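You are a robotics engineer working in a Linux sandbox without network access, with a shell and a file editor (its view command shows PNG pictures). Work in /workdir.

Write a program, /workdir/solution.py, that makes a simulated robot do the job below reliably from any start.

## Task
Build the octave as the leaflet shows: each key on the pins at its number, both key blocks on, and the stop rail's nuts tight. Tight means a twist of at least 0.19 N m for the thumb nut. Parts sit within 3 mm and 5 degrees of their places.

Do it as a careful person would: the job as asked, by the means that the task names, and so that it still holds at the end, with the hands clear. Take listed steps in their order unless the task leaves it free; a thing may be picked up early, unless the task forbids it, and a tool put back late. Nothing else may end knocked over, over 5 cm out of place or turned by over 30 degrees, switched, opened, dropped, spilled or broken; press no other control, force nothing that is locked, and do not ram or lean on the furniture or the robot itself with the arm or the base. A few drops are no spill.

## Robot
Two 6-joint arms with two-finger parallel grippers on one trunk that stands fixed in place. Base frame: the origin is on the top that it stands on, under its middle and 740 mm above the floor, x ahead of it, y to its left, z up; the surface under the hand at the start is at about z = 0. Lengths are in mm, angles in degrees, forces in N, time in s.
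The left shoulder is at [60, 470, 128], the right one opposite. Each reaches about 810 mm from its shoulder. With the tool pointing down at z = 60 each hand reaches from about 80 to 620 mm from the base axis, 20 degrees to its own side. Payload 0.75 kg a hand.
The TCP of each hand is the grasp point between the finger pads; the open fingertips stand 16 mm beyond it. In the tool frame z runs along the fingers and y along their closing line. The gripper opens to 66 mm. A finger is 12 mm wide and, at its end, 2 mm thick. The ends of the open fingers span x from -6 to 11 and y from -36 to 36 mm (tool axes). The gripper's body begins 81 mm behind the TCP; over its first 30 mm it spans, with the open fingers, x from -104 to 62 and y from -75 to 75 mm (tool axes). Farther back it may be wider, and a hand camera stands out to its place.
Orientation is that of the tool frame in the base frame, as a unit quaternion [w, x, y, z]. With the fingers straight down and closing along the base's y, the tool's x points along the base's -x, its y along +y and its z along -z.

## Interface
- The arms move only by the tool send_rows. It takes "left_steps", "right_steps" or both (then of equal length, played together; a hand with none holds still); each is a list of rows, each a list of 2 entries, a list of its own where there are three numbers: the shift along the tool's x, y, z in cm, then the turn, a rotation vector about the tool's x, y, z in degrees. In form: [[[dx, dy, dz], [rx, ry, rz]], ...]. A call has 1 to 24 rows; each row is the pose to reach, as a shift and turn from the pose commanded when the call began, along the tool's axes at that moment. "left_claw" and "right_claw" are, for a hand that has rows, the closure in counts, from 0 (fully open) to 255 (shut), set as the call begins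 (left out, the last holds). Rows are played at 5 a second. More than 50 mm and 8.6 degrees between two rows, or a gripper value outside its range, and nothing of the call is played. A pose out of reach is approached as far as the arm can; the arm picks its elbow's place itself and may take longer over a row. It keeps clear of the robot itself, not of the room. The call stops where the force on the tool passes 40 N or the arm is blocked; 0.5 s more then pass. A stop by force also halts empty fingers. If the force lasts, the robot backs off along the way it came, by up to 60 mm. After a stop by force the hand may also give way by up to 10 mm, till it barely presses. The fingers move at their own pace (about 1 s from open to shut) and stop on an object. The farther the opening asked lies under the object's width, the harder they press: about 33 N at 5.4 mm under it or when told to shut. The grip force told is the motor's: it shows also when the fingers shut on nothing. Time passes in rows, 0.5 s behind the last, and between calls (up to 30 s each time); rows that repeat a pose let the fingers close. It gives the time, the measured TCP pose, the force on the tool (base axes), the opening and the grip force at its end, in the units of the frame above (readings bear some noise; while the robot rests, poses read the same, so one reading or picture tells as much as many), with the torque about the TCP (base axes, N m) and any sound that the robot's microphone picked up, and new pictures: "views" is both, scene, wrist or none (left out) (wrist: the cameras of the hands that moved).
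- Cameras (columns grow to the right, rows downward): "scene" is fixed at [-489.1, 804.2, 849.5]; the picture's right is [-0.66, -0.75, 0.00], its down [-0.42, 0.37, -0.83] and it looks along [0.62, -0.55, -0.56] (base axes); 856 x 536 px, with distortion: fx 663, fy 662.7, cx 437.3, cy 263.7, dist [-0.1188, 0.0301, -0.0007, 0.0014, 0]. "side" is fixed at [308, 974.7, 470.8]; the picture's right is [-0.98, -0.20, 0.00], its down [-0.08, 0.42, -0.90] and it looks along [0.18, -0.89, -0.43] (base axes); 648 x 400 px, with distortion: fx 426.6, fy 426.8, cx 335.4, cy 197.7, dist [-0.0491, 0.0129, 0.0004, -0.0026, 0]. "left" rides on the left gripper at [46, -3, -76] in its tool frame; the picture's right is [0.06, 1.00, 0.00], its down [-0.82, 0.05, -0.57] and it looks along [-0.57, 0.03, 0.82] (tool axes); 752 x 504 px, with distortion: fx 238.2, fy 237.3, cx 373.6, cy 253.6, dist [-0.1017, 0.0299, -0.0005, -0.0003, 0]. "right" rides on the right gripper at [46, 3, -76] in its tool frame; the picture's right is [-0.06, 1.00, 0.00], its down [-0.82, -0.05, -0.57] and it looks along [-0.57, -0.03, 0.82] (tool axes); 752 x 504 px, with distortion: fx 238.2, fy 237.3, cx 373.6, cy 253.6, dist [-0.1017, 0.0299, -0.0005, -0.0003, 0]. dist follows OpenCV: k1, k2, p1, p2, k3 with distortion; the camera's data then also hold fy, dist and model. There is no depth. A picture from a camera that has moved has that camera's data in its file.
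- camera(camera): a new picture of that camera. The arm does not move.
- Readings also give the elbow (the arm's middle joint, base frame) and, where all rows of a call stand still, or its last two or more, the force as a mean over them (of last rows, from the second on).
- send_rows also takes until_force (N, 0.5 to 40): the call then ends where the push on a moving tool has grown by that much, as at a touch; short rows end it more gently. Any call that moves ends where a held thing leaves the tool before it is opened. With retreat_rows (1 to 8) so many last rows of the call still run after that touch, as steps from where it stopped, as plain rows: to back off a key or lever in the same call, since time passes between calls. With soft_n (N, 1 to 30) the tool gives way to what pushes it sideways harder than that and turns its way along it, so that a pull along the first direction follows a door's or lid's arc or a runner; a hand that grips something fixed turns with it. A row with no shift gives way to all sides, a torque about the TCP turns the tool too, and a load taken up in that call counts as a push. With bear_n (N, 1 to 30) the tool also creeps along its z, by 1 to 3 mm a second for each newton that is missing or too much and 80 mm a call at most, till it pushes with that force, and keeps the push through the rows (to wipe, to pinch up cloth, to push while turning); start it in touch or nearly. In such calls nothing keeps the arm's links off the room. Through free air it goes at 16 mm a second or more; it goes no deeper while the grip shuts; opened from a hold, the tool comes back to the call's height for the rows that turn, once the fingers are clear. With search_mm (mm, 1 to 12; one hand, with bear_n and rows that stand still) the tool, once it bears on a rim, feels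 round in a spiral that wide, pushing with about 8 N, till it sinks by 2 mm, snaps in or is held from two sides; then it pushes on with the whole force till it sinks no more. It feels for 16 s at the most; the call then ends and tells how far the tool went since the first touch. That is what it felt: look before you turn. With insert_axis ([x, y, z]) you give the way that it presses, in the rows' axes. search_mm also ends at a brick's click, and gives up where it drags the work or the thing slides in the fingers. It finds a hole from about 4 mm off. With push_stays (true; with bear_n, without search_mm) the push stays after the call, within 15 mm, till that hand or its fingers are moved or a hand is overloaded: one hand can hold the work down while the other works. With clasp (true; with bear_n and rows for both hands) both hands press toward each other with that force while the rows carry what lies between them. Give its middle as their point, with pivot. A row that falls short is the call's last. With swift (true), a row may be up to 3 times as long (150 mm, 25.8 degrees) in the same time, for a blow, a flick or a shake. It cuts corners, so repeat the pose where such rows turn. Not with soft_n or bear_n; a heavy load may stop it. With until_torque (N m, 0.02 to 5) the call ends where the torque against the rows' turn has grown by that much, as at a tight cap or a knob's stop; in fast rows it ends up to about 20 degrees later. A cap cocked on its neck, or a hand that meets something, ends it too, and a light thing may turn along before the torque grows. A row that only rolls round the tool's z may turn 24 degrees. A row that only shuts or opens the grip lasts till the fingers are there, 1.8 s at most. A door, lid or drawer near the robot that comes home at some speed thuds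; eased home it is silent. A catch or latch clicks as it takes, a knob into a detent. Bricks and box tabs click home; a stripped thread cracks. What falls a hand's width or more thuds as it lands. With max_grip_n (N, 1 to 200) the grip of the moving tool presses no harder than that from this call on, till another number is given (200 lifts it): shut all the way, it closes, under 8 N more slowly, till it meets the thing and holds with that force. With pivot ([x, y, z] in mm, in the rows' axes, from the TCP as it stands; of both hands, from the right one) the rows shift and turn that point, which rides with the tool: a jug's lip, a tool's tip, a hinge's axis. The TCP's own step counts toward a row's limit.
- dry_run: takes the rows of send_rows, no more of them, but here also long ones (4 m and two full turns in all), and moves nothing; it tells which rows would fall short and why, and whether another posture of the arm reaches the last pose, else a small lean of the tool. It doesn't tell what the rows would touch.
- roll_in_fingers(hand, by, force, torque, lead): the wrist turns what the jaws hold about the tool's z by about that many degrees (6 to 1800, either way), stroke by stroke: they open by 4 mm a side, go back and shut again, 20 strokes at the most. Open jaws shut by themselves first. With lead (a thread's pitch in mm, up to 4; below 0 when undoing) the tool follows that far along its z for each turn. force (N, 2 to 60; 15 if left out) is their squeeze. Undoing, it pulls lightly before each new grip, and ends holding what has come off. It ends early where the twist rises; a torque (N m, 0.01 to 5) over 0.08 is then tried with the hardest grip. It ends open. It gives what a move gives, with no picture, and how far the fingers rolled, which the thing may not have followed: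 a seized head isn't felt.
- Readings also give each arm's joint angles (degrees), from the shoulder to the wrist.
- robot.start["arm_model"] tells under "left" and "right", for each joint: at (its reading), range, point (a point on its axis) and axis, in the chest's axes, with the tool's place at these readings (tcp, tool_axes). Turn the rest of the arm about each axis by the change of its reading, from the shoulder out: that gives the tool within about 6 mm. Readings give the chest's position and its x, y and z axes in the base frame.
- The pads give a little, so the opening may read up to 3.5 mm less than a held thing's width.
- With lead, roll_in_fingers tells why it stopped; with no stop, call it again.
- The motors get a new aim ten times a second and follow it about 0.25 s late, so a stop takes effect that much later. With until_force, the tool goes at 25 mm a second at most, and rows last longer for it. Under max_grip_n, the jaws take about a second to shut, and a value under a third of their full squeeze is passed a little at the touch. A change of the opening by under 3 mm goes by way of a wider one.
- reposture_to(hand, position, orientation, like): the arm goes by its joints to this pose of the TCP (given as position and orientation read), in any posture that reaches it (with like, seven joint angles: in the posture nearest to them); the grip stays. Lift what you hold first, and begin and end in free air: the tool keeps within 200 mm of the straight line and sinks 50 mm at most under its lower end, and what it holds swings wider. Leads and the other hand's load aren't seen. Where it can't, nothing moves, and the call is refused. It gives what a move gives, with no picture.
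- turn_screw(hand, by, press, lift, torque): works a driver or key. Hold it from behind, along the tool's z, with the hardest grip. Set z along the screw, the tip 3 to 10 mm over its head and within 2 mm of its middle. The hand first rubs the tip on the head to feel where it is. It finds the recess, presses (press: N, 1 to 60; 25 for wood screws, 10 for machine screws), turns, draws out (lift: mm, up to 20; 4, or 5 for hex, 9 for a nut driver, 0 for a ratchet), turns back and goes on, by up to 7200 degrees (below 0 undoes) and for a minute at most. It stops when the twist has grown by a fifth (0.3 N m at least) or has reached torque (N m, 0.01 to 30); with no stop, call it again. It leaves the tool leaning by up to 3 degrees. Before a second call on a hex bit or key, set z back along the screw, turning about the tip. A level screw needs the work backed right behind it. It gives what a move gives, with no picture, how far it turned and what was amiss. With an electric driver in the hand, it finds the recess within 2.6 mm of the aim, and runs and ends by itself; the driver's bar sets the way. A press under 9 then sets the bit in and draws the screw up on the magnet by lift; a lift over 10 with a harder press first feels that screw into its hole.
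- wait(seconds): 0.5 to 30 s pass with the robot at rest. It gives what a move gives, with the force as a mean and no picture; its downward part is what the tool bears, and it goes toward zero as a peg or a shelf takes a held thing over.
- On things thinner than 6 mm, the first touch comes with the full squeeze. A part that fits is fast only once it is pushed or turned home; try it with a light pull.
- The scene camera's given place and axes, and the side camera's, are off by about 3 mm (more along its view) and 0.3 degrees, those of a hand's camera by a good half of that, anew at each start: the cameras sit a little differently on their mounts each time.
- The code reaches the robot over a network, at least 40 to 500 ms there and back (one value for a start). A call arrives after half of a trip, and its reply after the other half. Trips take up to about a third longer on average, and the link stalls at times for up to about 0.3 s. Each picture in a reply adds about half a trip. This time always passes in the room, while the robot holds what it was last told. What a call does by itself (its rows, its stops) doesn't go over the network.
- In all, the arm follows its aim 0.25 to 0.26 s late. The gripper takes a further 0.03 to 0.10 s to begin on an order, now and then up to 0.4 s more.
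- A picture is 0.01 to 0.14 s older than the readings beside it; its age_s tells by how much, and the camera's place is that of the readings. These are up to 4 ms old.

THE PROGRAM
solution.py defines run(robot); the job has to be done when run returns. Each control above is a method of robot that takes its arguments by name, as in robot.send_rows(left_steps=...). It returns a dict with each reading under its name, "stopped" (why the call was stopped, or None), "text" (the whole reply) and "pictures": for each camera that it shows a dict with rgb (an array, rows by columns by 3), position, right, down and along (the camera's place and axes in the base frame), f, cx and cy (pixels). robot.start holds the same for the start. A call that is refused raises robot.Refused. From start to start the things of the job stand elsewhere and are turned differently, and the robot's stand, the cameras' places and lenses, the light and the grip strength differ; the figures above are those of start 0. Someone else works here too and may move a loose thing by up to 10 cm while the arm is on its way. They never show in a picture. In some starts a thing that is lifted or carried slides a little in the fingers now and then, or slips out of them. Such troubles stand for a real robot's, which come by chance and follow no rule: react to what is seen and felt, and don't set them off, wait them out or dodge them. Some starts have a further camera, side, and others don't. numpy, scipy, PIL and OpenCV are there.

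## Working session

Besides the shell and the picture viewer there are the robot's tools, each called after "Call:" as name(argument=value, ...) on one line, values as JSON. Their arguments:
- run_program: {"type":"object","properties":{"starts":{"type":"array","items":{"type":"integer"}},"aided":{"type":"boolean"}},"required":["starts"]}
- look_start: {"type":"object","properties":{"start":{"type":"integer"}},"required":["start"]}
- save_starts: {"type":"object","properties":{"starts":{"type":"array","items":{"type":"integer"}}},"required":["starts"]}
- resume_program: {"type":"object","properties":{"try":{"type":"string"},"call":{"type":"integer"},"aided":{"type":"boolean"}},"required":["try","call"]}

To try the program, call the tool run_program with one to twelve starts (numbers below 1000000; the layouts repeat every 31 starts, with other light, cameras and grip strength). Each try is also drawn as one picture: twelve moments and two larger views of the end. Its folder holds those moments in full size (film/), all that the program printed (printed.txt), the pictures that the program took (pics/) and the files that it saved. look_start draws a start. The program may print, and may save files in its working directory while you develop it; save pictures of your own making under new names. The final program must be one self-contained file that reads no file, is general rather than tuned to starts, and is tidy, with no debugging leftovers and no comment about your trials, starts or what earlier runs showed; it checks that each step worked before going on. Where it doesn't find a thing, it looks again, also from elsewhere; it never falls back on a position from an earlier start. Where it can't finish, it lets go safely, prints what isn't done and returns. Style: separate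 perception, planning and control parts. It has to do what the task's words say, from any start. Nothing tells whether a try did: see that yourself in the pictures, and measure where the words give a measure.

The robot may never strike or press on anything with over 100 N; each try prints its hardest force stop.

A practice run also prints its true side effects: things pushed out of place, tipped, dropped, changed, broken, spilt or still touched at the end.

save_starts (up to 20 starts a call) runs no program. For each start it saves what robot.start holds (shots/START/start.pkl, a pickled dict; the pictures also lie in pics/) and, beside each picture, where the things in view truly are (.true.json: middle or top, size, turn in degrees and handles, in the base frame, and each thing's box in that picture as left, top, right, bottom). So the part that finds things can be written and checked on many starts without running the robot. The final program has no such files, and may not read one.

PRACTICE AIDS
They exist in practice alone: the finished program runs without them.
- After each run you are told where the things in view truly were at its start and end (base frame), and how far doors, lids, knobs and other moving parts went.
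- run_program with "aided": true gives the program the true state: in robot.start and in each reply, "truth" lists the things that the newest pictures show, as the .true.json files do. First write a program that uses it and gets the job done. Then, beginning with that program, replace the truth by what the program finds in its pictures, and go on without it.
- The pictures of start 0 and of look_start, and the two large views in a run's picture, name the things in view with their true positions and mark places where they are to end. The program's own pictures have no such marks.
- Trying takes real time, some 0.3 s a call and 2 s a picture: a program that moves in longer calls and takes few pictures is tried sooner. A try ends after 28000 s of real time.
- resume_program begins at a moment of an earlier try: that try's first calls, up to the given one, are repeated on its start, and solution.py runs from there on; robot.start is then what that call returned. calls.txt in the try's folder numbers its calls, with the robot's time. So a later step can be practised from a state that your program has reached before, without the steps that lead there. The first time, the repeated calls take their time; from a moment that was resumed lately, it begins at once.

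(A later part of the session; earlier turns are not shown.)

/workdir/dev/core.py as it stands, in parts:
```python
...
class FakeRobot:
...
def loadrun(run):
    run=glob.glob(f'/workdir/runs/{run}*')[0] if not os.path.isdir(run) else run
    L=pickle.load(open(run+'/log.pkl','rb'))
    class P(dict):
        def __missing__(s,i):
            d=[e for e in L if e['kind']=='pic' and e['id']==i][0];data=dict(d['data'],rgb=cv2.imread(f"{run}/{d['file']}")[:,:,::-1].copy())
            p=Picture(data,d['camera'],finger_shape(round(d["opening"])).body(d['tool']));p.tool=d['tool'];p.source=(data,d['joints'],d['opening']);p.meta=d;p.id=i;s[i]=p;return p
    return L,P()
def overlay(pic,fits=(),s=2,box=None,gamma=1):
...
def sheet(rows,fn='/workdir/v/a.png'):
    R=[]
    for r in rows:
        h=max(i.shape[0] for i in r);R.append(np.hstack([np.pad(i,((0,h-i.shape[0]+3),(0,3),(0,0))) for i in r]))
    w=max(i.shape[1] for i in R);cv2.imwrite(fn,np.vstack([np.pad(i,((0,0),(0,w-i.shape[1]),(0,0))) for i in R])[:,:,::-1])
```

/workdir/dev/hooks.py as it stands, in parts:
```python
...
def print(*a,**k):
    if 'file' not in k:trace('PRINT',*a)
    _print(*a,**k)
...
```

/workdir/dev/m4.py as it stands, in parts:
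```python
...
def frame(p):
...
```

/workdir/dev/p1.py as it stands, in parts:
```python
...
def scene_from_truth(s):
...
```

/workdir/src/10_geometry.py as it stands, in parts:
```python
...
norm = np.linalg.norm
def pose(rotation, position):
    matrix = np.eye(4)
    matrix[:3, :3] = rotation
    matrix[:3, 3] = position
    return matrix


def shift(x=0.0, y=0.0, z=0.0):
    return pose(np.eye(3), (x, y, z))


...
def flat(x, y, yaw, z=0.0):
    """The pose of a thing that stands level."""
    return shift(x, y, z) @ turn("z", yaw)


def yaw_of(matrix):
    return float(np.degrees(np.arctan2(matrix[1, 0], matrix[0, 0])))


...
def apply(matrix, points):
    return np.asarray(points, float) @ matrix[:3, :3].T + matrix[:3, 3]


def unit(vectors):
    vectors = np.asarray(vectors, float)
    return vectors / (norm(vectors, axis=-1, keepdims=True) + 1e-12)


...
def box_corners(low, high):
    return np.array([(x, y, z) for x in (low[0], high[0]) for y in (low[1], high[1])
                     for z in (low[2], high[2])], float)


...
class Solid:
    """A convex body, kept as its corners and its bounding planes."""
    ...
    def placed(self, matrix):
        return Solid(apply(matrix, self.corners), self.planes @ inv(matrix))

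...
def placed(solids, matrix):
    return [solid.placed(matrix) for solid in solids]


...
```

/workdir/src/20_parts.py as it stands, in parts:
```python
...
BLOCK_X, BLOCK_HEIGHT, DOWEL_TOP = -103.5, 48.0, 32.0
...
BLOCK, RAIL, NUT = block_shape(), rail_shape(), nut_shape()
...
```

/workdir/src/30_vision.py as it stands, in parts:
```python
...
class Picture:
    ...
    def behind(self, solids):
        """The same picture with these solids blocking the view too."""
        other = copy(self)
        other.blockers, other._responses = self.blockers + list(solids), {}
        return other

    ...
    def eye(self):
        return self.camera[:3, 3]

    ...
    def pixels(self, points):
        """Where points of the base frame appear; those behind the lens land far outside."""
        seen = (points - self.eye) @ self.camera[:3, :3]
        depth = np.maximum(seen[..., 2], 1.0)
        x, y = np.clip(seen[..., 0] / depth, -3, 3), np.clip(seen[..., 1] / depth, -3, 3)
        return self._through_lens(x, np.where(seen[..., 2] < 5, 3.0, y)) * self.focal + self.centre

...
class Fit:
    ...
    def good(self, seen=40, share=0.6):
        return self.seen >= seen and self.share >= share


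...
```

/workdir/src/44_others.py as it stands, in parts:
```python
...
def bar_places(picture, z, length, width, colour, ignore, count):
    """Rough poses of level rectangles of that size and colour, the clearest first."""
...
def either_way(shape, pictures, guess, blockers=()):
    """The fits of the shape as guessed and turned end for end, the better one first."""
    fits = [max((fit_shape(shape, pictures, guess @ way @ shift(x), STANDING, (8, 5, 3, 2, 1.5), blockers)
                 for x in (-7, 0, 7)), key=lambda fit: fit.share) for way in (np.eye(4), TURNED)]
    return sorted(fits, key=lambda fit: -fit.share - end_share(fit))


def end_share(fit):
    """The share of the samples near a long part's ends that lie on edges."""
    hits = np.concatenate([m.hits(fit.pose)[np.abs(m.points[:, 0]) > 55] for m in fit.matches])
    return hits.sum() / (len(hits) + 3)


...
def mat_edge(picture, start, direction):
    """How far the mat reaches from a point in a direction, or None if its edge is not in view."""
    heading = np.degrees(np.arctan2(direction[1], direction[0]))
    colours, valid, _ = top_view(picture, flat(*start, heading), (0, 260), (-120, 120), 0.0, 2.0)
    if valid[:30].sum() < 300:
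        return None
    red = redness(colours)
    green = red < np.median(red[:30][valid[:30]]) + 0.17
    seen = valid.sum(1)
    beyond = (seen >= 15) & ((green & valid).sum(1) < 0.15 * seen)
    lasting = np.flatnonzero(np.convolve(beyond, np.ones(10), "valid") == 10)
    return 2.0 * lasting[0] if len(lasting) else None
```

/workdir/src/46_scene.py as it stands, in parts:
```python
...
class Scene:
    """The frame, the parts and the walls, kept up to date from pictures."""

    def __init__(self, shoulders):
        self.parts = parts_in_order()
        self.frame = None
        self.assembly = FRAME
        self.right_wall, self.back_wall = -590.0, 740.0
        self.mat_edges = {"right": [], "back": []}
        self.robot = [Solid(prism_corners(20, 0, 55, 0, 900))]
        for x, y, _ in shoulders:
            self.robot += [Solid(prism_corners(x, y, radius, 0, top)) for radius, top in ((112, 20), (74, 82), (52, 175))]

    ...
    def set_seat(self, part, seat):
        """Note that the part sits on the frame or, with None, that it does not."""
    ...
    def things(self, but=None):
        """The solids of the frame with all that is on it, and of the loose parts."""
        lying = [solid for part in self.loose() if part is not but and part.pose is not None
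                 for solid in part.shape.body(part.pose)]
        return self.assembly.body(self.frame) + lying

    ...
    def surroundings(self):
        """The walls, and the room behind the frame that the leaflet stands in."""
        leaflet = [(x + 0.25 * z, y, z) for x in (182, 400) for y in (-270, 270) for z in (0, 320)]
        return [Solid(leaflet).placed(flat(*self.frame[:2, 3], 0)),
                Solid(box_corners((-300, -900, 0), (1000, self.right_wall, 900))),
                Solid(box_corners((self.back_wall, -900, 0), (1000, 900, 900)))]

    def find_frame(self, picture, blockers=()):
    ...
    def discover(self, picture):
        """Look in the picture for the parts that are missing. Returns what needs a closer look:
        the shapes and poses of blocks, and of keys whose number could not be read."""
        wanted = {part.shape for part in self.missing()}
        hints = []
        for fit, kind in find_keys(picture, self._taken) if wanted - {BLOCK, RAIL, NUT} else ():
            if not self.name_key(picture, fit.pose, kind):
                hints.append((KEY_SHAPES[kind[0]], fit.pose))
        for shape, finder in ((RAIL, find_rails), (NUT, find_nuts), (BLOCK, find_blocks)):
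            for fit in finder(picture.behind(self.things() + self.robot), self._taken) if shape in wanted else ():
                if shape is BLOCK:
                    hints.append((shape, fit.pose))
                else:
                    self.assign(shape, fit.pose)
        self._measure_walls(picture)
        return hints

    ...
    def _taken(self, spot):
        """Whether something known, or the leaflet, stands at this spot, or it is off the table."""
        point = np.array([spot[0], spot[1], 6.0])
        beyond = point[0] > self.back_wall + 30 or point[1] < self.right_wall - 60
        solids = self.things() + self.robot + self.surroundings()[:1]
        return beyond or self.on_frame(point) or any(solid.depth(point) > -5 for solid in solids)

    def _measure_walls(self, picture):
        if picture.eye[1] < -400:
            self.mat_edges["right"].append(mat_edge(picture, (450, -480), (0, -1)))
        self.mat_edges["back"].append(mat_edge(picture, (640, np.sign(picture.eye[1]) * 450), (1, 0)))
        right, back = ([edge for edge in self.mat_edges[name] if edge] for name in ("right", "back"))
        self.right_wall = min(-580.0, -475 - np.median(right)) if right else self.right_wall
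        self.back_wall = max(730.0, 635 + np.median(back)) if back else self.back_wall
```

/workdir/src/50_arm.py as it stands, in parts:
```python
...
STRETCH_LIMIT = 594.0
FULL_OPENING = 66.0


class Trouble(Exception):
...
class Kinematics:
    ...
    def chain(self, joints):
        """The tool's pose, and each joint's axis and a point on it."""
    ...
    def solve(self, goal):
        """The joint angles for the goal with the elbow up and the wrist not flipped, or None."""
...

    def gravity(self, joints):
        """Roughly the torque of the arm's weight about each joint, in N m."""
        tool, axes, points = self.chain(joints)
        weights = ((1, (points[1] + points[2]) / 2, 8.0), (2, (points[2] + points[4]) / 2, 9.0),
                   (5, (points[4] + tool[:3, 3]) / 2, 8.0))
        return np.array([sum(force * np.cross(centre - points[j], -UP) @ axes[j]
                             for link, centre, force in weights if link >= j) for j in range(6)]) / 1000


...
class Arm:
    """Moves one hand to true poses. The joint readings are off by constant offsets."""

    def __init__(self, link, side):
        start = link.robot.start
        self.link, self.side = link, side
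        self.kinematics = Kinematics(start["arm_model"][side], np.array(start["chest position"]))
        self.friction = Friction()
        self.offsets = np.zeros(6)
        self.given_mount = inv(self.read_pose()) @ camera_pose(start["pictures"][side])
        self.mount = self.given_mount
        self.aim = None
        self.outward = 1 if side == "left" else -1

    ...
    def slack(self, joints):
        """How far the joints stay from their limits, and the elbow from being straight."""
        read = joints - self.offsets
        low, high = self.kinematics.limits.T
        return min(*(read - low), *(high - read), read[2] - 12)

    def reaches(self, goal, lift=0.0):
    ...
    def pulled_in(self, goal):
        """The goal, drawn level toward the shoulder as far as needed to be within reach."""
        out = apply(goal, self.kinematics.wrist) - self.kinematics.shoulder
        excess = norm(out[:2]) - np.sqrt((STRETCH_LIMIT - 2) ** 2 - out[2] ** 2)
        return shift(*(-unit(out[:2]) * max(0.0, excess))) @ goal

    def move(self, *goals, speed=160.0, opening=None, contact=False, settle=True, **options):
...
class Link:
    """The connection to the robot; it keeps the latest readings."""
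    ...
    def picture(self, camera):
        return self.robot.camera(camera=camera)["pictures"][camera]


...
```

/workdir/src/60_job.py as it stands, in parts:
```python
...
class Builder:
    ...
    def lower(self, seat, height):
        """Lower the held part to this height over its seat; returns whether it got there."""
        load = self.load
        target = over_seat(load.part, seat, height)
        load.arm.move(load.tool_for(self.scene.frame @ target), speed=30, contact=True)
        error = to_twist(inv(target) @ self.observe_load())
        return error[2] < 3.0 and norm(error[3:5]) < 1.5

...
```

```bash
cd /workdir; cat src/60_job.py dev/hooks.py dev/skip.py dev/core.py dev/p1.py
```

```text
# ----------------------------------------------------------------------------
# Control: the job
# ----------------------------------------------------------------------------

ATTEMPTS = 6
THREAD_START = 7.5
WRIST_SWING = 150.0


class Builder:
    """Builds the octave part by part, checking each step in the hands' pictures."""

    def __init__(self, robot):
        self.link = Link(robot)
        self.arms = [Arm(self.link, side) for side in ("left", "right")]
        self.scene = Scene([arm.kinematics.shoulder for arm in self.arms])
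        self.active = None
        self.load = None

    def run(self):
        self.calibrate()
        for arm in self.arms[::-1]:
            self.search(arm, viewpoints(arm), [part for part in self.scene.parts if part.side == arm.side])
        for part in self.scene.parts:
            self.build(part)
        self.park()

    # -- getting about

    def use(self, arm):
        """Make room for this arm."""
        if self.active not in (None, arm):
            self.park()
        self.active = arm

    def park(self):
        arm, self.active = self.active, None
        if arm:
            self.travel(arm, hand_pose(330, arm.outward * 400, 210))

    def travel(self, arm, goal, **options):
        arm.move(*plan_way(self.scene, arm, goal, self.load), speed=160.0 if self.load else 220.0, **options)

    def look_from(self, arm, view):
        self.use(arm)
        self.travel(arm, view, opening=FULL_OPENING)
        return arm.look()

    # -- looking

    def calibrate(self):
        scene = self.scene
        data = self.link.robot.start["pictures"]["scene"]
        places = grid_around(370, 0, np.arange(-15, 16, 3.0), 150, 6)
        scene.frame = best_places(FRAME, [Picture(data, camera_pose(data))], places, 2, 1)[0]
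        sightings = []
        for arm in self.arms:
            for i in range(len(calibration_views(arm, scene.frame))):
                picture = self.look_from(arm, calibration_views(arm, scene.frame)[i])
                fit = fit_shape(FRAME, [picture], scene.frame, FREE, (12, 8, 5, 3, 2, 1.5))
                if not fit.good(60, 0.75):
                    yaws = yaw_of(scene.frame) + np.arange(-15, 16, 3.0)
                    fit = search_frame(FRAME, picture, scene.frame[:2, 3], 90, yaws, FREE)
                if fit.good(60, 0.7):
                    sightings.append(Sighting(arm, picture, fit))
                    scene.frame, _ = calibrate(self.arms, sightings, scene.frame)

    def search(self, arm, views, parts):
        """Look from one view after the other till the parts are found."""
        examined = []
        for view in views:
            if all(part.pose is not None for part in parts):
                return
            for shape, place in self.scene.discover(self.look_from(arm, view)):
                if all(norm(place[:2, 3] - other[:2, 3]) > 20 for other in examined):
                    pictures = []
                    for close in islice(close_views(self.scene, arm, shape, place), 4):
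                        examined.append(place)
                        pictures.append(self.look_from(arm, close))
                        if self.scene.examine(shape, place, pictures):
                            break

    def locate(self, part):
        """Look round, nearest first, till the part is found."""
        on_left = part.side == "left" if part.last_seen is None else part.last_seen[1, 3] > self.scene.frame[1, 3]
        for arm in self.arms if on_left else self.arms[::-1]:
            self.search(arm, viewpoints(arm, part.last_seen), [part])
        if part.pose is None:
            raise Trouble(f"{part.name} was not found")

    def observe_load(self):
        """One picture of the held part and the frame; returns the part's pose in the frame."""
        load, scene = self.load, self.scene
        picture = load.arm.look()
        if load.arm.opening() < load.part.width - 5 or not scene.track_load(load, picture):
            raise Trouble(f"{load.part.name} is not in the hand")
        held = picture.tool @ load.in_hand
        if not scene.find_frame(picture, load.part.shape.body(held)):
            raise Trouble("the frame is not in sight")
        return inv(scene.frame) @ held

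    # -- the steps

    def build(self, part):
        for _ in range(ATTEMPTS):
            try:
                self.locate(part)
                plan = plan_move(self.scene, self.arms, part)
                if plan is None:
                    raise Trouble("it is out of reach")
                part.pose = plan.source
                self.use(plan.arm)
                self.pick(plan.arm, part, plan.grip)
                if plan.seat is None:
                    self.set_down(plan.spot)
                    continue
                self.seat(plan.seat)
                self.check_seat(plan.arm, part, plan.seat)
                return
            except Trouble as trouble:
                print(f"{part.name}: {trouble}")
                self.recover(part)
        raise Trouble(f"{part.name} could not be put on")

    def recover(self, part):
        """After a failed step, lay down what the hand still holds and lift it clear."""
        arm, load = self.active, self.load
        if load and arm.opening() > part.width - 5:
            self.lift(arm, 50)
            if self.scene.track_load(load, arm.look()):
                return self.set_down(levelled(part.last_seen, max(0.0, part.last_seen[2, 3])))
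        if load:
            part.last_seen = levelled(arm.tool() @ load.in_hand)
        self.load = part.pose = None
        arm.grip(max(arm.opening(), part.width + RELEASE_CLEARANCE))
        self.lift(arm, 50)

    def lift(self, arm, height):
        tool = arm.tool()
        arm.move(arm.pulled_in(shift(z=height / 2) @ tool), arm.pulled_in(shift(z=height) @ tool), speed=100)

    def pick(self, arm, part, grip):
        scene = self.scene
        opening = part.width + PICK_CLEARANCE
        self.travel(arm, shift(z=PICK_HOVER) @ part.pose @ grip, opening=opening)
        for _ in range(3):
            before = part.pose
            if not scene.track(part, arm.look()):
                raise Trouble("it is not where it was seen")
            if norm(apply(part.pose, grip[:3, 3]) - apply(before, grip[:3, 3])) < 4:
                break
            arm.move(shift(z=PICK_HOVER) @ part.pose @ grip)
        arm.move(part.pose @ grip, speed=60)
        if abs(arm.grip(0) - part.width) > 4.5:
            raise Trouble("the fingers did not close on it")
        self.load = Load(arm, part, inv(arm.tool()) @ part.pose)
        self.load.in_hand[1, 3] = inv(grip)[1, 3]
        lifted, part.pose = shift(z=PICK_HOVER) @ part.pose @ grip, None
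        arm.move(lifted, speed=80)
        if not scene.track_load(self.load, arm.look()):
            raise Trouble("it is not in the hand")

    def set_down(self, spot):
        load = self.load
        arm, part = load.arm, load.part
        self.travel(arm, load.tool_for(shift(z=20) @ spot))
        self.scene.track_load(load, arm.look())
        arm.move(load.tool_for(shift(z=0.5) @ spot), speed=40, contact=True)
        self.let_go(part.width + PICK_CLEARANCE)
        part.seen_at(spot)
        arm.move(shift(z=PICK_HOVER) @ arm.tool(), speed=80)

    def let_go(self, opening):
        self.load.arm.grip(opening)
        self.load = None

    def align(self, seat, height):
        """Bring the held part right over its seat, at this height."""
        load = self.load
        target = over_seat(load.part, seat, height)
        for attempt in range(10):
            load.arm.move(load.tool_for(self.scene.frame @ target), speed=50)
            error = to_twist(inv(target) @ self.observe_load())
            if (np.abs(error[[0, 1, 5]]) < load.part.play * (1 + 0.1 * attempt)).all() and norm(error[3:5]) < 0.8:
                return
        raise Trouble("it could not be aligned with its pins")

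    def lower(self, seat, height):
        """Lower the held part to this height over its seat; returns whether it got there."""
        load = self.load
        target = over_seat(load.part, seat, height)
        load.arm.move(load.tool_for(self.scene.frame @ target), speed=30, contact=True)
        error = to_twist(inv(target) @ self.observe_load())
        return error[2] < 3.0 and norm(error[3:5]) < 1.5

    def seat(self, seat):
        load, scene = self.load, self.scene
        arm, part = load.arm, load.part
        clear = max(part.entry + 12, STUD_TOP + 6 - seat[2, 3])
        self.travel(arm, arm.pulled_in(load.tool_for(scene.frame @ shift(z=clear) @ seat)))
        self.observe_load()
        if part.shape is BLOCK:
            self.align(seat, 44)
        for _ in range(4):
            self.align(seat, part.entry + 3.5)
            if part.shape is NUT:
                return self.screw(seat)
            lowest = release_height(scene, part, seat, inv(load.in_hand))
            if all(self.lower(seat, height) for height in [part.entry - 8] * (lowest < part.entry - 10) + [lowest]):
                self.let_go(part.width + RELEASE_CLEARANCE)
                return
        raise Trouble("it does not go onto its pins")

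    def check_seat(self, arm, part, seat):
        scene = self.scene
        self.lift(arm, 50)
        picture = arm.look()
        scene.find_frame(picture, part.shape.body(scene.frame @ seat))
        guesses = [scene.frame @ shift(z=height) @ seat for height in (0, 4, 8, 12)]
        fit = best_fit(part.shape, [picture], guesses, (1, 1, 4, 1, 2, 1), blockers=scene.things())
        error = to_twist(inv(scene.frame @ seat) @ fit.pose)
        self.report(part, fit, error)
        if not fit.good(25, 0.6) or norm(error[:3]) > 3.5 or norm(error[3:]) > 1.5:
            raise Trouble("it does not sit right")
        scene.set_seat(part, seat)

    def report(self, *what):
        pass

    def screw(self, seat):
        load, scene = self.load, self.scene
        arm, part = load.arm, load.part
        self.lower(seat, THREAD_START - 1)
        self.load = None
        stud = scene.frame @ seat
        arm.grip(0, max_grip_n=12)
        for stroke in range(16):
            twist = arm.roll(WRIST_SWING - arm.wrist())
            self.note("stroke", stroke, twist, arm.wrist(), arm.opening(), to_twist(inv(arm.aim) @ arm.read_pose()), arm.reading("ft_force"))
            if twist > 0.12:
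                break
            arm.grip(part.width + 10)
            arm.roll(-2 * WRIST_SWING)
            picture = arm.look()
            fit = best_fit(NUT, [picture], [stud @ shift(z=h) for h in (0, 3, 6)], (1, 1, 4, 0.3, 0.3, 0.1))
            self.note("nut", fit.share, to_twist(inv(stud) @ fit.pose)[:3], "tool", to_twist(inv(stud) @ arm.tool())[:3])
            tips = max(4.5, THREAD_START + 2 - 2 * stroke)
            arm.move(hand_pose(*stud[:2, 3], stud[2, 3] + tips + 16, yaw_of(arm.tool()) + 180), speed=30)
            arm.grip(0)
        arm.grip(part.width + 10)
        arm.roll(-100)
        arm.grip(0, max_grip_n=200)
        for step in range(20):
            twist = arm.roll(3)
            self.note("final", step, twist, arm.wrist(), arm.opening(), to_twist(inv(arm.aim) @ arm.read_pose())[5], self.link.readings.get("sound"))
            if twist > (0.35 if seat[1, 3] < 0 else 0.9):
                break
        arm.grip(part.width + 10)

    def note(self, *what):
        pass


def run(robot):
    try:
        Builder(robot).run()
    except Trouble as trouble:
        print(f"Not finished: {trouble}")


# ---- development hooks ----
import pickle as _pk, time as _time, traceback as _tb
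np.set_printoptions(suppress=True,precision=2,linewidth=200)
_LOG=[];_N=[0];_T0=_time.time();_B=[None];_TR=open('trace.txt','w')
def _dump():_pk.dump(_LOG,open('log.pkl','wb'))
def note(kind,**kw):_LOG.append(dict(kind=kind,**kw))
def trace(*a):
    b=_B[0];print(f"[c{b.link.count} p{_N[0]-1} t{b.link.readings['t']:.0f}]",*a,file=_TR,flush=True)
def _state():
    b=_B[0];s=b.scene
    return dict(frame=s.frame,parts=[(p.pose,p.last_seen,p.seat) for p in s.parts],walls=(s.right_wall,s.back_wall),load=b.load and (b.load.arm.side,s.parts.index(b.load.part),b.load.in_hand),
      arms=[(a.offsets,a.mount,a.given_mount,a.aim,a.friction.values.copy(),a.friction.doubt.copy()) for a in b.arms],active=b.active and b.active.side,call=b.link.count)
_pf=Arm.picture_from
def _picture_from(self,data,joints,opening):
    p=_pf(self,data,joints,opening)
    if '_id' not in data:
        data['_id']=_N[0];_N[0]+=1;fn=f"im{data['_id']:03d}_{self.side}.png";cv2.imwrite(fn,np.ascontiguousarray(data['rgb'][:,:,::-1]))
        note('pic',file=fn,id=data['_id'],side=self.side,data={k:v for k,v in data.items() if k not in('rgb','truth')},joints=joints,opening=opening,camera=p.camera,tool=p.tool,t=self.link.readings['t'],call=self.link.count,state=_state(),truth=self.link.truth)
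    p.id=data['_id'];return p
Arm.picture_from=_picture_from
_call=Link.call;Link.count=0;Link.truth=None
def _c(self,name,**a):
    r=_call(self,name,**a);self.count+=1;note('call',name=name,args=a,n=self.count,reply={k:v for k,v in r.items() if k not in('pictures','truth')})
    extra=[k for k in r if k not in('t','text','truth') and not k.startswith(('left_','right_','chest','stopped','pictures')) and 'allow a turn' not in k]
    if r['stopped'] or extra:trace('REPLY',name,r['stopped'],{k:r[k] for k in extra})
    return r
Link.call=_c
def _p(self,c):
    self.count+=1;r=self.robot.camera(camera=c);self.truth=r.get('truth');return r['pictures'][c]
Link.picture=_p
_learn=Friction.learn
def _l(self,g,d,s):
    note('lag',who=id(self),g=g,d=d,s=s,lead=self.lead(g,d));_learn(self,g,d,s)
Friction.learn=_l
_init=Builder.__init__
def _i(self,robot):_B[0]=self;_init(self,robot)
Builder.__init__=_i
def _wrap(cls,name,before=None,after=None):
    f=getattr(cls,name) if cls else globals()[name]
    def g(*a,**k):
        if before:before(*a,**k)
        r=f(*a,**k)
        if after:after(r,*a,**k)
        return r
    setattr(cls,name,g) if cls else globals().__setitem__(name,g)
_LAST={}
_wrap(None,'best_fit',after=lambda r,*a,**k:_LAST.__setitem__('best',r))
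_wrap(None,'fit_shape',after=lambda r,*a,**k:_LAST.__setitem__('fit',r))
_fs=lambda f:f"{f.seen}/{f.share:.2f}"
_xy=lambda T:None if T is None else to_twist(T)[[0,1,2]].round(1).tolist()+[round(yaw_of(T),1)]
def _gd(g):
    tip=apply(g,(2.5,0,16));return f"x{tip[0]:.0f} z{tip[2]:.1f} cam{yaw_of(g):.0f} zdir{g[:3,2]}"
def _ck(b,part):
    trace('=====',part.name,_xy(part.pose));note('checkpoint',part=part.name,state=_state());_dump()
_wrap(Builder,'build',before=_ck)
_wrap(None,'plan_move',after=lambda r,*a:trace('plan',r and (r.arm.side,round(float(r.cost),1),_gd(r.grip),_xy(r.spot))))
_wrap(Scene,'track',after=lambda r,s,part,p:trace('track',r,_fs(_LAST['best']),_xy(_LAST['best'].pose)))
_wrap(Scene,'track_load',before=lambda s,l,p:_LAST.__setitem__('ih',l.in_hand),after=lambda r,s,l,p:trace('  load',r,_fs(_LAST['best']),'slid',to_twist(inv(_LAST['ih'])@l.in_hand),l.arm.opening()))
_wrap(Scene,'find_frame',before=lambda s,*a:_LAST.__setitem__('fr',s.frame),after=lambda r,s,*a:_LAST.__setitem__('ff',f"frame {r} {_fs(_LAST['fit'])} moved {to_twist(inv(_LAST['fr'])@s.frame)[[0,1,5]]}"))
def _ol(r,b):
    e=min((to_twist(inv(s)@r) for s in b.load.part.seats),key=lambda e:abs(e[5]));trace('  rel',e,_LAST['ff'],'F',b.load.arm.reading('ft_force'))
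_wrap(Builder,'observe_load',after=_ol)
_wrap(Builder,'lower',after=lambda r,b,s,h:trace('lowered',h,r))
_wrap(Scene,'discover',before=lambda s,p:_LAST.__setitem__('miss',s.missing()),after=lambda r,s,p:trace('found',[(q.name,_xy(q.pose)) for q in _LAST['miss'] if q.pose is not None],round(s.right_wall),round(s.back_wall)))
_wrap(None,'calibrate',after=lambda r,arms,*a:trace('calib',_xy(r[0]),r[1][-6:],[x.offsets for x in arms]))
Builder.report=lambda b,part,fit,e:trace('SEAT',part.name,_fs(fit),e,_LAST['ff'])
Builder.note=lambda b,*a:trace(*[round(x,3) if isinstance(x,float) else x for x in a])
_wrap(None,'either_way',after=lambda r,sh,pics,*a:_LAST.__setitem__('ew',[(f.seen,round(f.share,2),round(end_share(f),2),round(yaw_of(f.pose))) for f in r]))
_wrap(Scene,'examine',after=lambda r,s,sh,pl,pics:trace('examine','block' if sh is BLOCK else 'key',_xy(pl),r,_LAST.get('ew') if sh is BLOCK else ''))
_print=print
def print(*a,**k):
    if 'file' not in k:trace('PRINT',*a)
    _print(*a,**k)
_run=run
def run(robot):
    try:_run(robot)
    except Exception:trace(_tb.format_exc());raise
    finally:trace('end, real',round(_time.time()-_T0));_dump()


# ---- experiment: carry on after failures; starts from 62 on skip the keys ----
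import os as _os,re as _re
_m=_re.search(r'start(\d+)',_os.getcwd());_START=int(_m.group(1)) if _m else -1
ATTEMPTS=4
def _run2(self):
    trace('cwd',_os.getcwd())
    self.calibrate()
    for arm in self.arms[::-1]:
        self.search(arm, viewpoints(arm), [part for part in self.scene.parts if part.side == arm.side])
    fails=0
    for part in self.scene.parts[12 if _START>=62 else 0:]:
        try:self.build(part)
        except Trouble as t:
            print('GAVE UP',t);fails+=1
            if self.load or fails>1:return
    self.park()
Builder.run=_run2
import glob,pickle,os
for _f in sorted(glob.glob('/workdir/src/*.py')):exec(compile(open(_f).read(),_f,'exec'))
np.set_printoptions(suppress=True,precision=2,linewidth=200)
class FakeRobot:
    def __init__(s,n):s.start=pickle.load(open(f'/workdir/shots/{n}/start.pkl','rb'))
def loadrun(run):
    run=glob.glob(f'/workdir/runs/{run}*')[0] if not os.path.isdir(run) else run
    L=pickle.load(open(run+'/log.pkl','rb'))
    class P(dict):
        def __missing__(s,i):
            d=[e for e in L if e['kind']=='pic' and e['id']==i][0];data=dict(d['data'],rgb=cv2.imread(f"{run}/{d['file']}")[:,:,::-1].copy())
            p=Picture(data,d['camera'],finger_shape(round(d["opening"])).body(d['tool']));p.tool=d['tool'];p.source=(data,d['joints'],d['opening']);p.meta=d;p.id=i;s[i]=p;return p
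    return L,P()
def overlay(pic,fits=(),s=2,box=None,gamma=1):
    im=cv2.resize((255*(pic.rgb/255)**gamma).astype(np.uint8),None,fx=s,fy=s,interpolation=cv2.INTER_CUBIC)
    for f in fits:
        if isinstance(f,tuple):ms,T=[Matches(f[0],f[1],pic,1.5,*f[2:])],f[1]
        else:ms,T=[m for m in f.matches if m.picture.rgb is pic.rgb or np.array_equal(m.picture.rgb,pic.rgb)],f.pose
        for m in ms:
            for a,h in zip(pic.pixels(apply(T,m.points)),m.hits(T)):cv2.circle(im,(int(((a[0]+.5)*s-.5)*16),int(((a[1]+.5)*s-.5)*16)),16,(255,0,255) if h else (0,255,255),-1,cv2.LINE_AA,4)
    if box:im=im[int(box[1]*s):int(box[3]*s),int(box[0]*s):int(box[2]*s)]
    im=np.ascontiguousarray(im);cv2.putText(im,str(getattr(pic,'id','')),(3,im.shape[0]-5),0,.5,(255,255,0),1);return im
def plane(pic,T,O,A,B,a0,a1,b0,b1,sc,grid=10,gamma=1):
    a=np.arange(a0,a1,1/sc);b=np.arange(b1,b0,-1/sc);AA,BB=np.meshgrid(a,b)
    im=(255*(np.clip(pic.sample(pic.pixels(apply(T,np.array(O,float)+AA[...,None]*np.array(A,float)+BB[...,None]*np.array(B,float)))),0,255)/255)**gamma).astype(np.uint8)
    if grid:
      for x in range(int(np.ceil(a0)),int(a1)):
        if x%grid==0:j=int(round((x-a0)*sc));im[::4,j]=(0,255,255);cv2.putText(im,str(x),(j+2,12),0,.4,(255,0,255),1)
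      for y in range(int(b0)+1,int(b1)+1):
        if y%grid==0:j=int(round((b1-y)*sc));im[j,::4]=(0,255,255);cv2.putText(im,str(y),(2,j-2),0,.4,(255,0,255),1)
    return im
def sheet(rows,fn='/workdir/v/a.png'):
    R=[]
    for r in rows:
        h=max(i.shape[0] for i in r);R.append(np.hstack([np.pad(i,((0,h-i.shape[0]+3),(0,3),(0,0))) for i in r]))
    w=max(i.shape[1] for i in R);cv2.imwrite(fn,np.vstack([np.pad(i,((0,0),(0,w-i.shape[1]),(0,0))) for i in R])[:,:,::-1])
from core import *
import json,time
def scene_from_truth(s):
    R=FakeRobot(s);l=Link(R);arms=[Arm(l,x) for x in('left','right')];S=Scene([a.kinematics.shoulder for a in arms])
    T={}
    for f in glob.glob(f'/workdir/shots/{s}/pics/*.true.json'):
        for t in json.load(open(f))['things']:T[(t['name'],*t['centre'])]=t
    T=list(T.values());f=[t for t in T if 'frame' in t['name']][0];S.frame=flat(*f['centre'][:2],f['yaw']+90)
    rng=np.random.default_rng(s);pool={(k,sd):list(rng.permutation([n for n in kind if (n<=6)==sd])) for k,kind in(('natural',NATURALS),('sharp',SHARPS)) for sd in(True,False)}
    for t in T:
        c=t['centre'];left=c[1]>S.frame[1,3]
        if 'loose' in t['name']:
            k=t['name'].split()[1];n=pool[k,bool(left)].pop();S.parts[n-1].seen_at(flat(*c[:2],t['yaw']+90)@shift(11 if k=='natural' else -14.7))
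        elif 'block' in t['name']:S.parts[12 if left else 13].seen_at(flat(*c[:2],t['yaw']+90))
        elif 'rail' in t['name']:S.parts[14].seen_at(flat(*c[:2],t['yaw']))
    near=S.frame[1,3]>-15;S.right_wall=-595 if near else -645;S.back_wall=745 if s==12 else 795
    S.parts[15].seen_at(flat(430,-500+40*near,0));S.parts[16].seen_at(flat(640,-480+40*near,0))
    return S,arms
if __name__=='__main__':
  import sys
  for s in map(int,sys.argv[1:]):
    S,arms=scene_from_truth(s);out=[];t0=time.time()
    for p in S.parts:
        if p.pose is None:out.append('?');continue
        for k in range(2):
            t1=time.time();pl=plan_move(S,arms,p)
            if pl is None:out.append(p.name+' NONE');break
            g=pl.grip;tip=apply(g,(2.5,0,16));d=f"{p.name[-8:]}:{pl.arm.side[0]} c{pl.cost:.1f} x{tip[0]:.0f} y{yaw_of(g):.0f} l{np.degrees(np.arcsin(g[0,2])):.0f}"+(f" t{np.degrees(np.arcsin(g[1,2])):.0f}" if p.shape is RAIL else '')
            d+=f" h{release_height(S,p,pl.seat,g):.0f}" if pl.seat is not None else f" ->{pl.spot[:3,3].round()}"
            if time.time()-t1>2:d+=f' ({time.time()-t1:.0f}s)'
            if pl.cost>6 or pl.seat is None or len(sys.argv)<4:out.append(d)
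            if pl.seat is None:p.seen_at(pl.spot)
            else:S.set_seat(p,pl.seat);break
    print(s,f'{time.time()-t0:.0f}s',' | '.join(out),flush=True)
```

```bash
cd /workdir; python3 - <<'E'
import re
def sub(fn,a,b,n=1):
    s=open(fn).read();assert s.count(a)>=1,(fn,a);s=s.replace(a,b) if n==0 else s.replace(a,b,n);open(fn,'w').write(s)
sub('src/60_job.py','''            if all(self.lower(seat, height) for height in [part.entry - 8] * (lowest < part.entry - 10) + [lowest]):
''','''            heights = (part.entry - 8, lowest) if lowest < part.entry - 10 else (lowest,)
            if all(self.lower(seat, height) for height in heights):
''')
# walls as a thing of their own
sub('src/44_others.py','''    return 2.0 * lasting[0] if len(lasting) else None
''','''    return 2.0 * lasting[0] if len(lasting) else None


class Walls:
    """The walls at the right and the back, taken to be near till the mat's edges have been seen."""

    def __init__(self):
        self.right, self.back = -590.0, 740.0
        self._right_edges, self._back_edges = [], []

    def measure(self, picture):
        if picture.eye[1] < -400:
            self._right_edges += filter(None, [mat_edge(picture, (450, -480), (0, -1))])
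        self._back_edges += filter(None, [mat_edge(picture, (640, np.sign(picture.eye[1]) * 450), (1, 0))])
        if self._right_edges:
            self.right = min(-580.0, -475 - np.median(self._right_edges))
        if self._back_edges:
            self.back = max(730.0, 635 + np.median(self._back_edges))

    def solids(self):
        return [Solid(box_corners((-300, -900, 0), (1000, self.right, 900))),
                Solid(box_corners((self.back, -900, 0), (1000, 900, 900)))]
''')
f='src/46_scene.py'
sub(f,'def __init__(self, shoulders):','def __init__(self, shoulders, walls):')
sub(f,'''        self.right_wall, self.back_wall = -590.0, 740.0
        self.mat_edges = {"right": [], "back": []}
''','''        self.walls = walls
''')
sub(f,'''        return [Solid(leaflet).placed(flat(*self.frame[:2, 3], 0)),
                Solid(box_corners((-300, -900, 0), (1000, self.right_wall, 900))),
                Solid(box_corners((self.back_wall, -900, 0), (1000, 900, 900)))]
''','''        return [Solid(leaflet).placed(flat(*self.frame[:2, 3], 0)), *self.walls.solids()]
''')
sub(f,'self._measure_walls(picture)','self.walls.measure(picture)')
sub(f,'self.back_wall + 30 or point[1] < self.right_wall - 60','self.walls.back + 30 or point[1] < self.walls.right - 60')
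s=open(f).read();i=s.index('\n    def _measure_walls');open(f,'w').write(s[:i]+'\n\n')
f='src/50_arm.py'
sub(f,'''    def gravity(self, joints):''','''    def upper_arm(self, joints):
        """The elbow, and the bend of the upper arm that stands out behind it."""
        _, axes, points = self.chain(joints)
        reach = points[2] - points[1]
        return np.array([points[2], points[2] - 0.04 * reach - 0.19 * np.cross(axes[1], reach)])

    def gravity(self, joints):''')
sub(f,'''    def __init__(self, link, side):
        start = link.robot.start
        self.link, self.side = link, side''','''    def __init__(self, link, side, walls):
        start = link.robot.start
        self.link, self.side, self.walls = link, side, walls''')
sub(f,'''        """How far the joints stay from their limits, and the elbow from being straight."""
        read = joints - self.offsets
        low, high = self.kinematics.limits.T
        return min(*(read - low), *(high - read), read[2] - 12)
''','''        """How far the joints stay from their limits, the elbow from being straight, and the arm from the wall."""
        read = joints - self.offsets
        low, high = self.kinematics.limits.T
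        return min(*(read - low), *(high - read), read[2] - 12, self._wall_slack(joints))

    def _wall_slack(self, joints):
        return (self.kinematics.upper_arm(joints)[:, 1].min() - self.walls.right - WALL_CLEARANCE) / 3
''')
sub(f,'''        """The goal, drawn level toward the shoulder as far as needed to be within reach."""
        out = apply(goal, self.kinematics.wrist) - self.kinematics.shoulder
        excess = norm(out[:2]) - np.sqrt((STRETCH_LIMIT - 2) ** 2 - out[2] ** 2)
        return shift(*(-unit(out[:2]) * max(0.0, excess))) @ goal
''','''        """The goal, moved level toward the shoulder or away from it as far as needed to be within reach."""
        out = apply(goal, self.kinematics.wrist) - self.kinematics.shoulder
        excess = norm(out[:2]) - np.sqrt((STRETCH_LIMIT - 2) ** 2 - out[2] ** 2)
        if excess > 0:
            return shift(*(-excess * unit(out[:2]))) @ goal
        for push in range(0, 300, 10):
            moved = shift(*(push * unit(out[:2]))) @ goal
            joints = self.kinematics.solve(moved)
            if joints is not None and (out[1] < 0 or self._wall_slack(joints) > 4.5):
                return moved
        return goal
''')
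sub(f,'FULL_OPENING = 66.0\n','FULL_OPENING = 66.0\nWALL_CLEARANCE = 60.0\n')
for fn in('src/48_plan.py','src/50_arm.py','src/60_job.py'):
    s=open(fn).read();open(fn,'w').write(s.replace('pulled_in','within_reach'))
sub('src/60_job.py','''        self.arms = [Arm(self.link, side) for side in ("left", "right")]
        self.scene = Scene([arm.kinematics.shoulder for arm in self.arms])''','''        walls = Walls()
        self.arms = [Arm(self.link, side, walls) for side in ("left", "right")]
        self.scene = Scene([arm.kinematics.shoulder for arm in self.arms], walls)''')
sub('dev/hooks.py','walls=(s.right_wall,s.back_wall)','walls=(s.walls.right,s.walls.back)')
sub('dev/hooks.py','round(s.right_wall),round(s.back_wall)','round(s.walls.right),round(s.walls.back)')
sub('dev/hooks.py','(f.seen,round(f.share,2),round(end_share(f),2),round(yaw_of(f.pose)))','(f.seen,round(float(f.share),2),round(float(end_share(f)),2),round(yaw_of(f.pose)))')
sub('dev/p1.py',"arms=[Arm(l,x) for x in('left','right')];S=Scene([a.kinematics.shoulder for a in arms])","W=Walls();arms=[Arm(l,x,W) for x in('left','right')];S=Scene([a.kinematics.shoulder for a in arms],W)")
sub('dev/p1.py',"S.right_wall=-595 if near else -645;S.back_wall=","W.right=-590 if near else -645;W.back=")
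E
cat >> dev/core.py <<'E'
def restore(st,start=0):
    R=FakeRobot(start);l=Link(R);W=Walls();arms=[Arm(l,x,W) for x in('left','right')];S=Scene([a.kinematics.shoulder for a in arms],W)
    S.frame=st['frame'];W.right,W.back=st['walls']
    for p,(a,b,c) in zip(S.parts,st['parts']):
        if c is not None:S.set_seat(p,c)
        p.pose,p.last_seen=a,b
    for a,v in zip(arms,st['arms']):a.offsets,a.mount,a.given_mount=v[:3]
    return S,arms
E
cd dev; python3 - <<'E'
from p1 import *
S,arms=scene_from_truth(12);k=arms[1].kinematics
for j in([45.8,-36.2,135.3,0,80,0],[42.2,-24.2,122.2,0,80,0]):print(k.upper_arm(np.array(j,float)))
print(arms[0].kinematics.upper_arm(np.array([0,0,90,0,80,0.])),k.limits)
E
(python3 p1.py 12 2 14 18 20 24 27 9 > /tmp/a.txt &  python3 p1.py 0 1 3 4 5 6 7 8 > /tmp/b.txt; wait; cat /tmp/a.txt /tmp/b.txt | cut -c1-400)
```

```text
[[ -29.92 -562.47  405.27]
 [ -63.04 -596.54  369.64]]
[[   9.24 -516.01  426.05]
 [ -30.68 -552.21  401.09]]
[[119.62 470.05 427.99]
 [ 60.24 470.06 427.3 ]] [[-175.  175.]
 [-104.   70.]
 [   2.  178.]
 [-175.  175.]
 [-105.  126.]
 [-175.  175.]]
12 5s ey block:r c4.4 x-28 y-0 l30 ->[ 270. -240.    0.] | humb nut:r c3.9 x-2 y180 l-20 ->[256. 112.  66.]
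2 6s humb nut:r c3.9 x-2 y180 l-20 ->[285.  99.  66.] (3s)
14 5s humb nut:r c3.9 x-2 y180 l-20 ->[299. 112.  66.]
18 4s humb nut:r c4.8 x-2 y180 l-30 ->[308. 126.  66.]
20 5s humb nut:r c3.9 x-2 y180 l-20 ->[294. 110.  66.]
24 5s humb nut:r c3.9 x-2 y180 l-20 ->[243. 102.  66.]
27 5s humb nut:r c4.0 x-2 y180 l-20 ->[210. 121.  66.]
9 4s humb nut:r c2.3 x-2 y180 l-10 ->[240. 120.   0.]
0 5s key 6:l c6.2 x15 y-0 l34 h13 | humb nut:r c2.2 x-2 y180 l0 ->[284.  44.  66.]
1 6s ey block:r c6.6 x12 y180 l-20 h6 | humb nut:r c3.1 x-2 y180 l-10 ->[299.  72.  66.] (2s)
3 6s humb nut:r c3.1 x-2 y180 l-10 ->[258.  61.  66.] (2s)
4 5s humb nut:r c2.3 x-2 y180 l-10 ->[240. 120.   0.]
5 6s humb nut:r c3.1 x-2 y180 l-10 ->[283.  60.  66.] (3s)
6 6s key 5:l c6.1 x-3 y-0 l21 h14 | humb nut:r c2.2 x-2 y180 l0 ->[252.  47.  66.] (2s)
7 6s humb nut:r c2.7 x-2 y180 l20 ->[210. 150.   0.] (2s)
8 7s humb nut:r c3.1 x-2 y180 l-10 ->[289.  68.  66.] (3s)
```

```bash
cd /workdir/dev; cat > c1.py <<'E'
from core import *
import sys
crops=[]
for run in sorted(glob.glob('/workdir/runs/009_*')):
    L,P=loadrun(run);pics=[e for e in L if e['kind']=='pic']
    T={}
    for e in pics:
        for t in e['truth'] or []:
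            if 'block' in t['name']:T.setdefault(t['centre'][1]>0,t)
    ck=[i for i,e in enumerate(L) if e['kind']=='checkpoint'];end=ck[0] if ck else len(L)
    pics=[e for e in L[:end] if e['kind']=='pic'][12:]
    print(run[-8:],[(t['centre'][:2],t['yaw']) for t in T.values()],len(pics))
    out=[]
    for e in pics:
        S,arms=restore(e['state'])
        for p in S.parts[12:14]:p.pose=None
        pic=P[e['id']]
        if pic.eye[2]<240:continue
        pb=pic.behind(S.things()+S.robot)
        for k,pl in enumerate(bar_places(pb,BLOCK_HEIGHT,140,40,block_colour,S._taken,3)):
            f=either_way(BLOCK,[pb],pl)[0]
            d=min([norm(f.pose[:2,3]-t['centre'][:2]) for t in T.values()]+[999])
            if d<40 or f.good(70,.62):
                out.append(f"{e['id']}.{k}:{'T' if d<40 else 'f'}{min(d,99):.0f} {f.seen}/{f.share:.2f}/{end_share(f):.2f}")
                if d>40 or not f.good(70,.62):
                    c=pic.pixels(apply(f.pose,(0,0,30)));x,y=int(np.clip(c[0]-75,0,600)),int(np.clip(c[1]-75,0,350))
                    im=overlay(pic,[f],1,(x,y,x+150,y+150));cv2.putText(im,run[-2:]+('T' if d<40 else 'f'),(3,12),0,.45,(255,255,255),1);crops.append(im)
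    print('   ',' | '.join(out))
sheet([crops[i:i+10] for i in range(0,min(len(crops),60),10)])
E
time python3 c1.py
```

```text
9_start0 [([322.0, 465.0], 9.0), ([227.0, -525.0], 36.0)] 20
    13.2:f99 139/0.76/0.60 | 14.2:T29 167/0.44/0.35 | 15.2:T3 247/0.84/0.78 | 21.1:f99 191/0.69/0.55 | 25.0:T2 212/0.97/0.94 | 25.1:T13 203/0.71/0.35 | 27.0:T3 239/0.96/0.91 | 29.0:f99 171/0.62/0.56 | 29.1:f99 182/0.69/0.51 | 30.1:f99 153/0.72/0.51
_start12 [([356.0, 540.0], -72.0), ([82.0, -342.0], 87.0)] 9
    12.0:f99 194/0.77/0.52 | 20.0:T3 207/0.77/0.79 | 20.2:T9 207/0.65/0.47
_start17 [([267.0, 493.0], -67.0), ([254.0, -557.0], -50.0)] 23
    12.1:f99 247/0.72/0.61 | 12.2:f99 217/0.64/0.34 | 15.0:T15 108/0.21/0.18 | 16.2:T11 247/0.44/0.41 | 24.1:f99 179/0.63/0.64 | 29.0:T22 195/0.74/0.48 | 29.1:T4 207/0.53/0.31 | 31.0:T11 190/0.88/0.74 | 31.2:f99 177/0.71/0.38
9_start2 [([232.0, 508.0], 4.0), ([301.0, -451.0], -76.0)] 9
    14.0:T12 208/0.71/0.54 | 18.1:T5 176/0.79/0.93
_start24 [([349.0, 550.0], 171.0), ([278.0, -484.0], 4.0)] 9
    14.0:T8 211/0.93/0.84 | 16.2:f99 158/0.69/0.48 | 18.0:T10 138/0.90/0.84
9_start3 [([315.0, 477.0], 31.0), ([310.0, -520.0], -121.0)] 16
    14.2:f99 125/0.72/0.52 | 16.0:T10 192/0.81/0.75 | 20.0:T4 247/0.96/0.90 | 22.0:T6 247/0.63/0.75 | 22.2:T21 239/0.32/0.30 | 23.2:f99 169/0.63/0.51 | 26.0:f99 110/0.62/0.39
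_start63 [([299.0, 452.0], 42.0), ([300.0, -568.0], 60.0)] 19
    15.0:T15 146/0.20/0.18 | 28.0:T13 213/0.98/0.92 | 28.1:T24 234/0.28/0.28 | 30.0:T12 190/0.86/0.75 | 30.1:T19 156/0.25/0.16
_start67 [([270.0, 471.0], 112.0), ([345.0, -536.0], 16.0)] 31
    20.0:T1 154/0.92/0.83 | 20.2:T38 204/0.69/0.46 | 23.2:T3 134/0.50/0.61 | 30.0:f99 206/0.75/0.53 | 33.1:f99 176/0.65/0.63 | 38.0:T9 195/0.77/0.57 | 38.1:T12 187/0.89/0.81
9_start7 [([305.0, 445.0], -90.0), ([277.0, -538.0], -136.0)] 11
    12.0:f99 177/0.76/0.49 | 14.1:f99 128/0.78/0.65 | 17.0:T11 156/0.24/0.49 | 18.1:T2 125/1.00/0.91 | 22.0:T10 195/0.55/0.52
_start78 [([461.0, 435.0], -77.0), ([256.0, -535.0], 124.0)] 23
    12.0:f99 165/0.72/0.79 | 12.2:f99 198/0.72/0.44 | 13.1:f99 247/0.63/0.34 | 16.0:T21 168/0.34/0.14 | 17.1:T5 247/0.42/0.36 | 23.2:f99 119/0.64/0.33 | 25.2:f99 206/0.72/0.59 | 27.1:f99 165/0.67/0.68 | 27.2:f99 155/0.64/0.61 | 31.2:T15 108/0.12/0.24 | 32.0:T12 247/0.42/0.38 | 33.0:T3 240/0.91/0.77 | 33.1:T3 240/0.91/0.78
_start89 [([253.0, 505.0], -139.0), ([269.0, -495.0], -138.0)] 13
    12.2:f99 217/0.76/0.49 | 18.0:T2 185/0.87/0.79 | 18.2:T32 175/0.16/0.23 | 20.1:f99 170/0.75/0.59 | 22.0:T15 174/0.20/0.18 | 23.0:T5 190/0.88/0.85 | 23.2:T29 190/0.18/0.19
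9_start9 [([309.0, 439.0], -103.0), ([255.0, -552.0], -99.0)] 12
    12.0:f99 179/0.68/0.60 | 12.1:f99 198/0.77/0.57 | 16.0:T27 122/0.56/0.22 | 23.1:f99 189/0.63/0.39 | 23.2:f99 228/0.63/0.35
real	4m3.654s
user	4m44.057s
sys	0m2.353s
```

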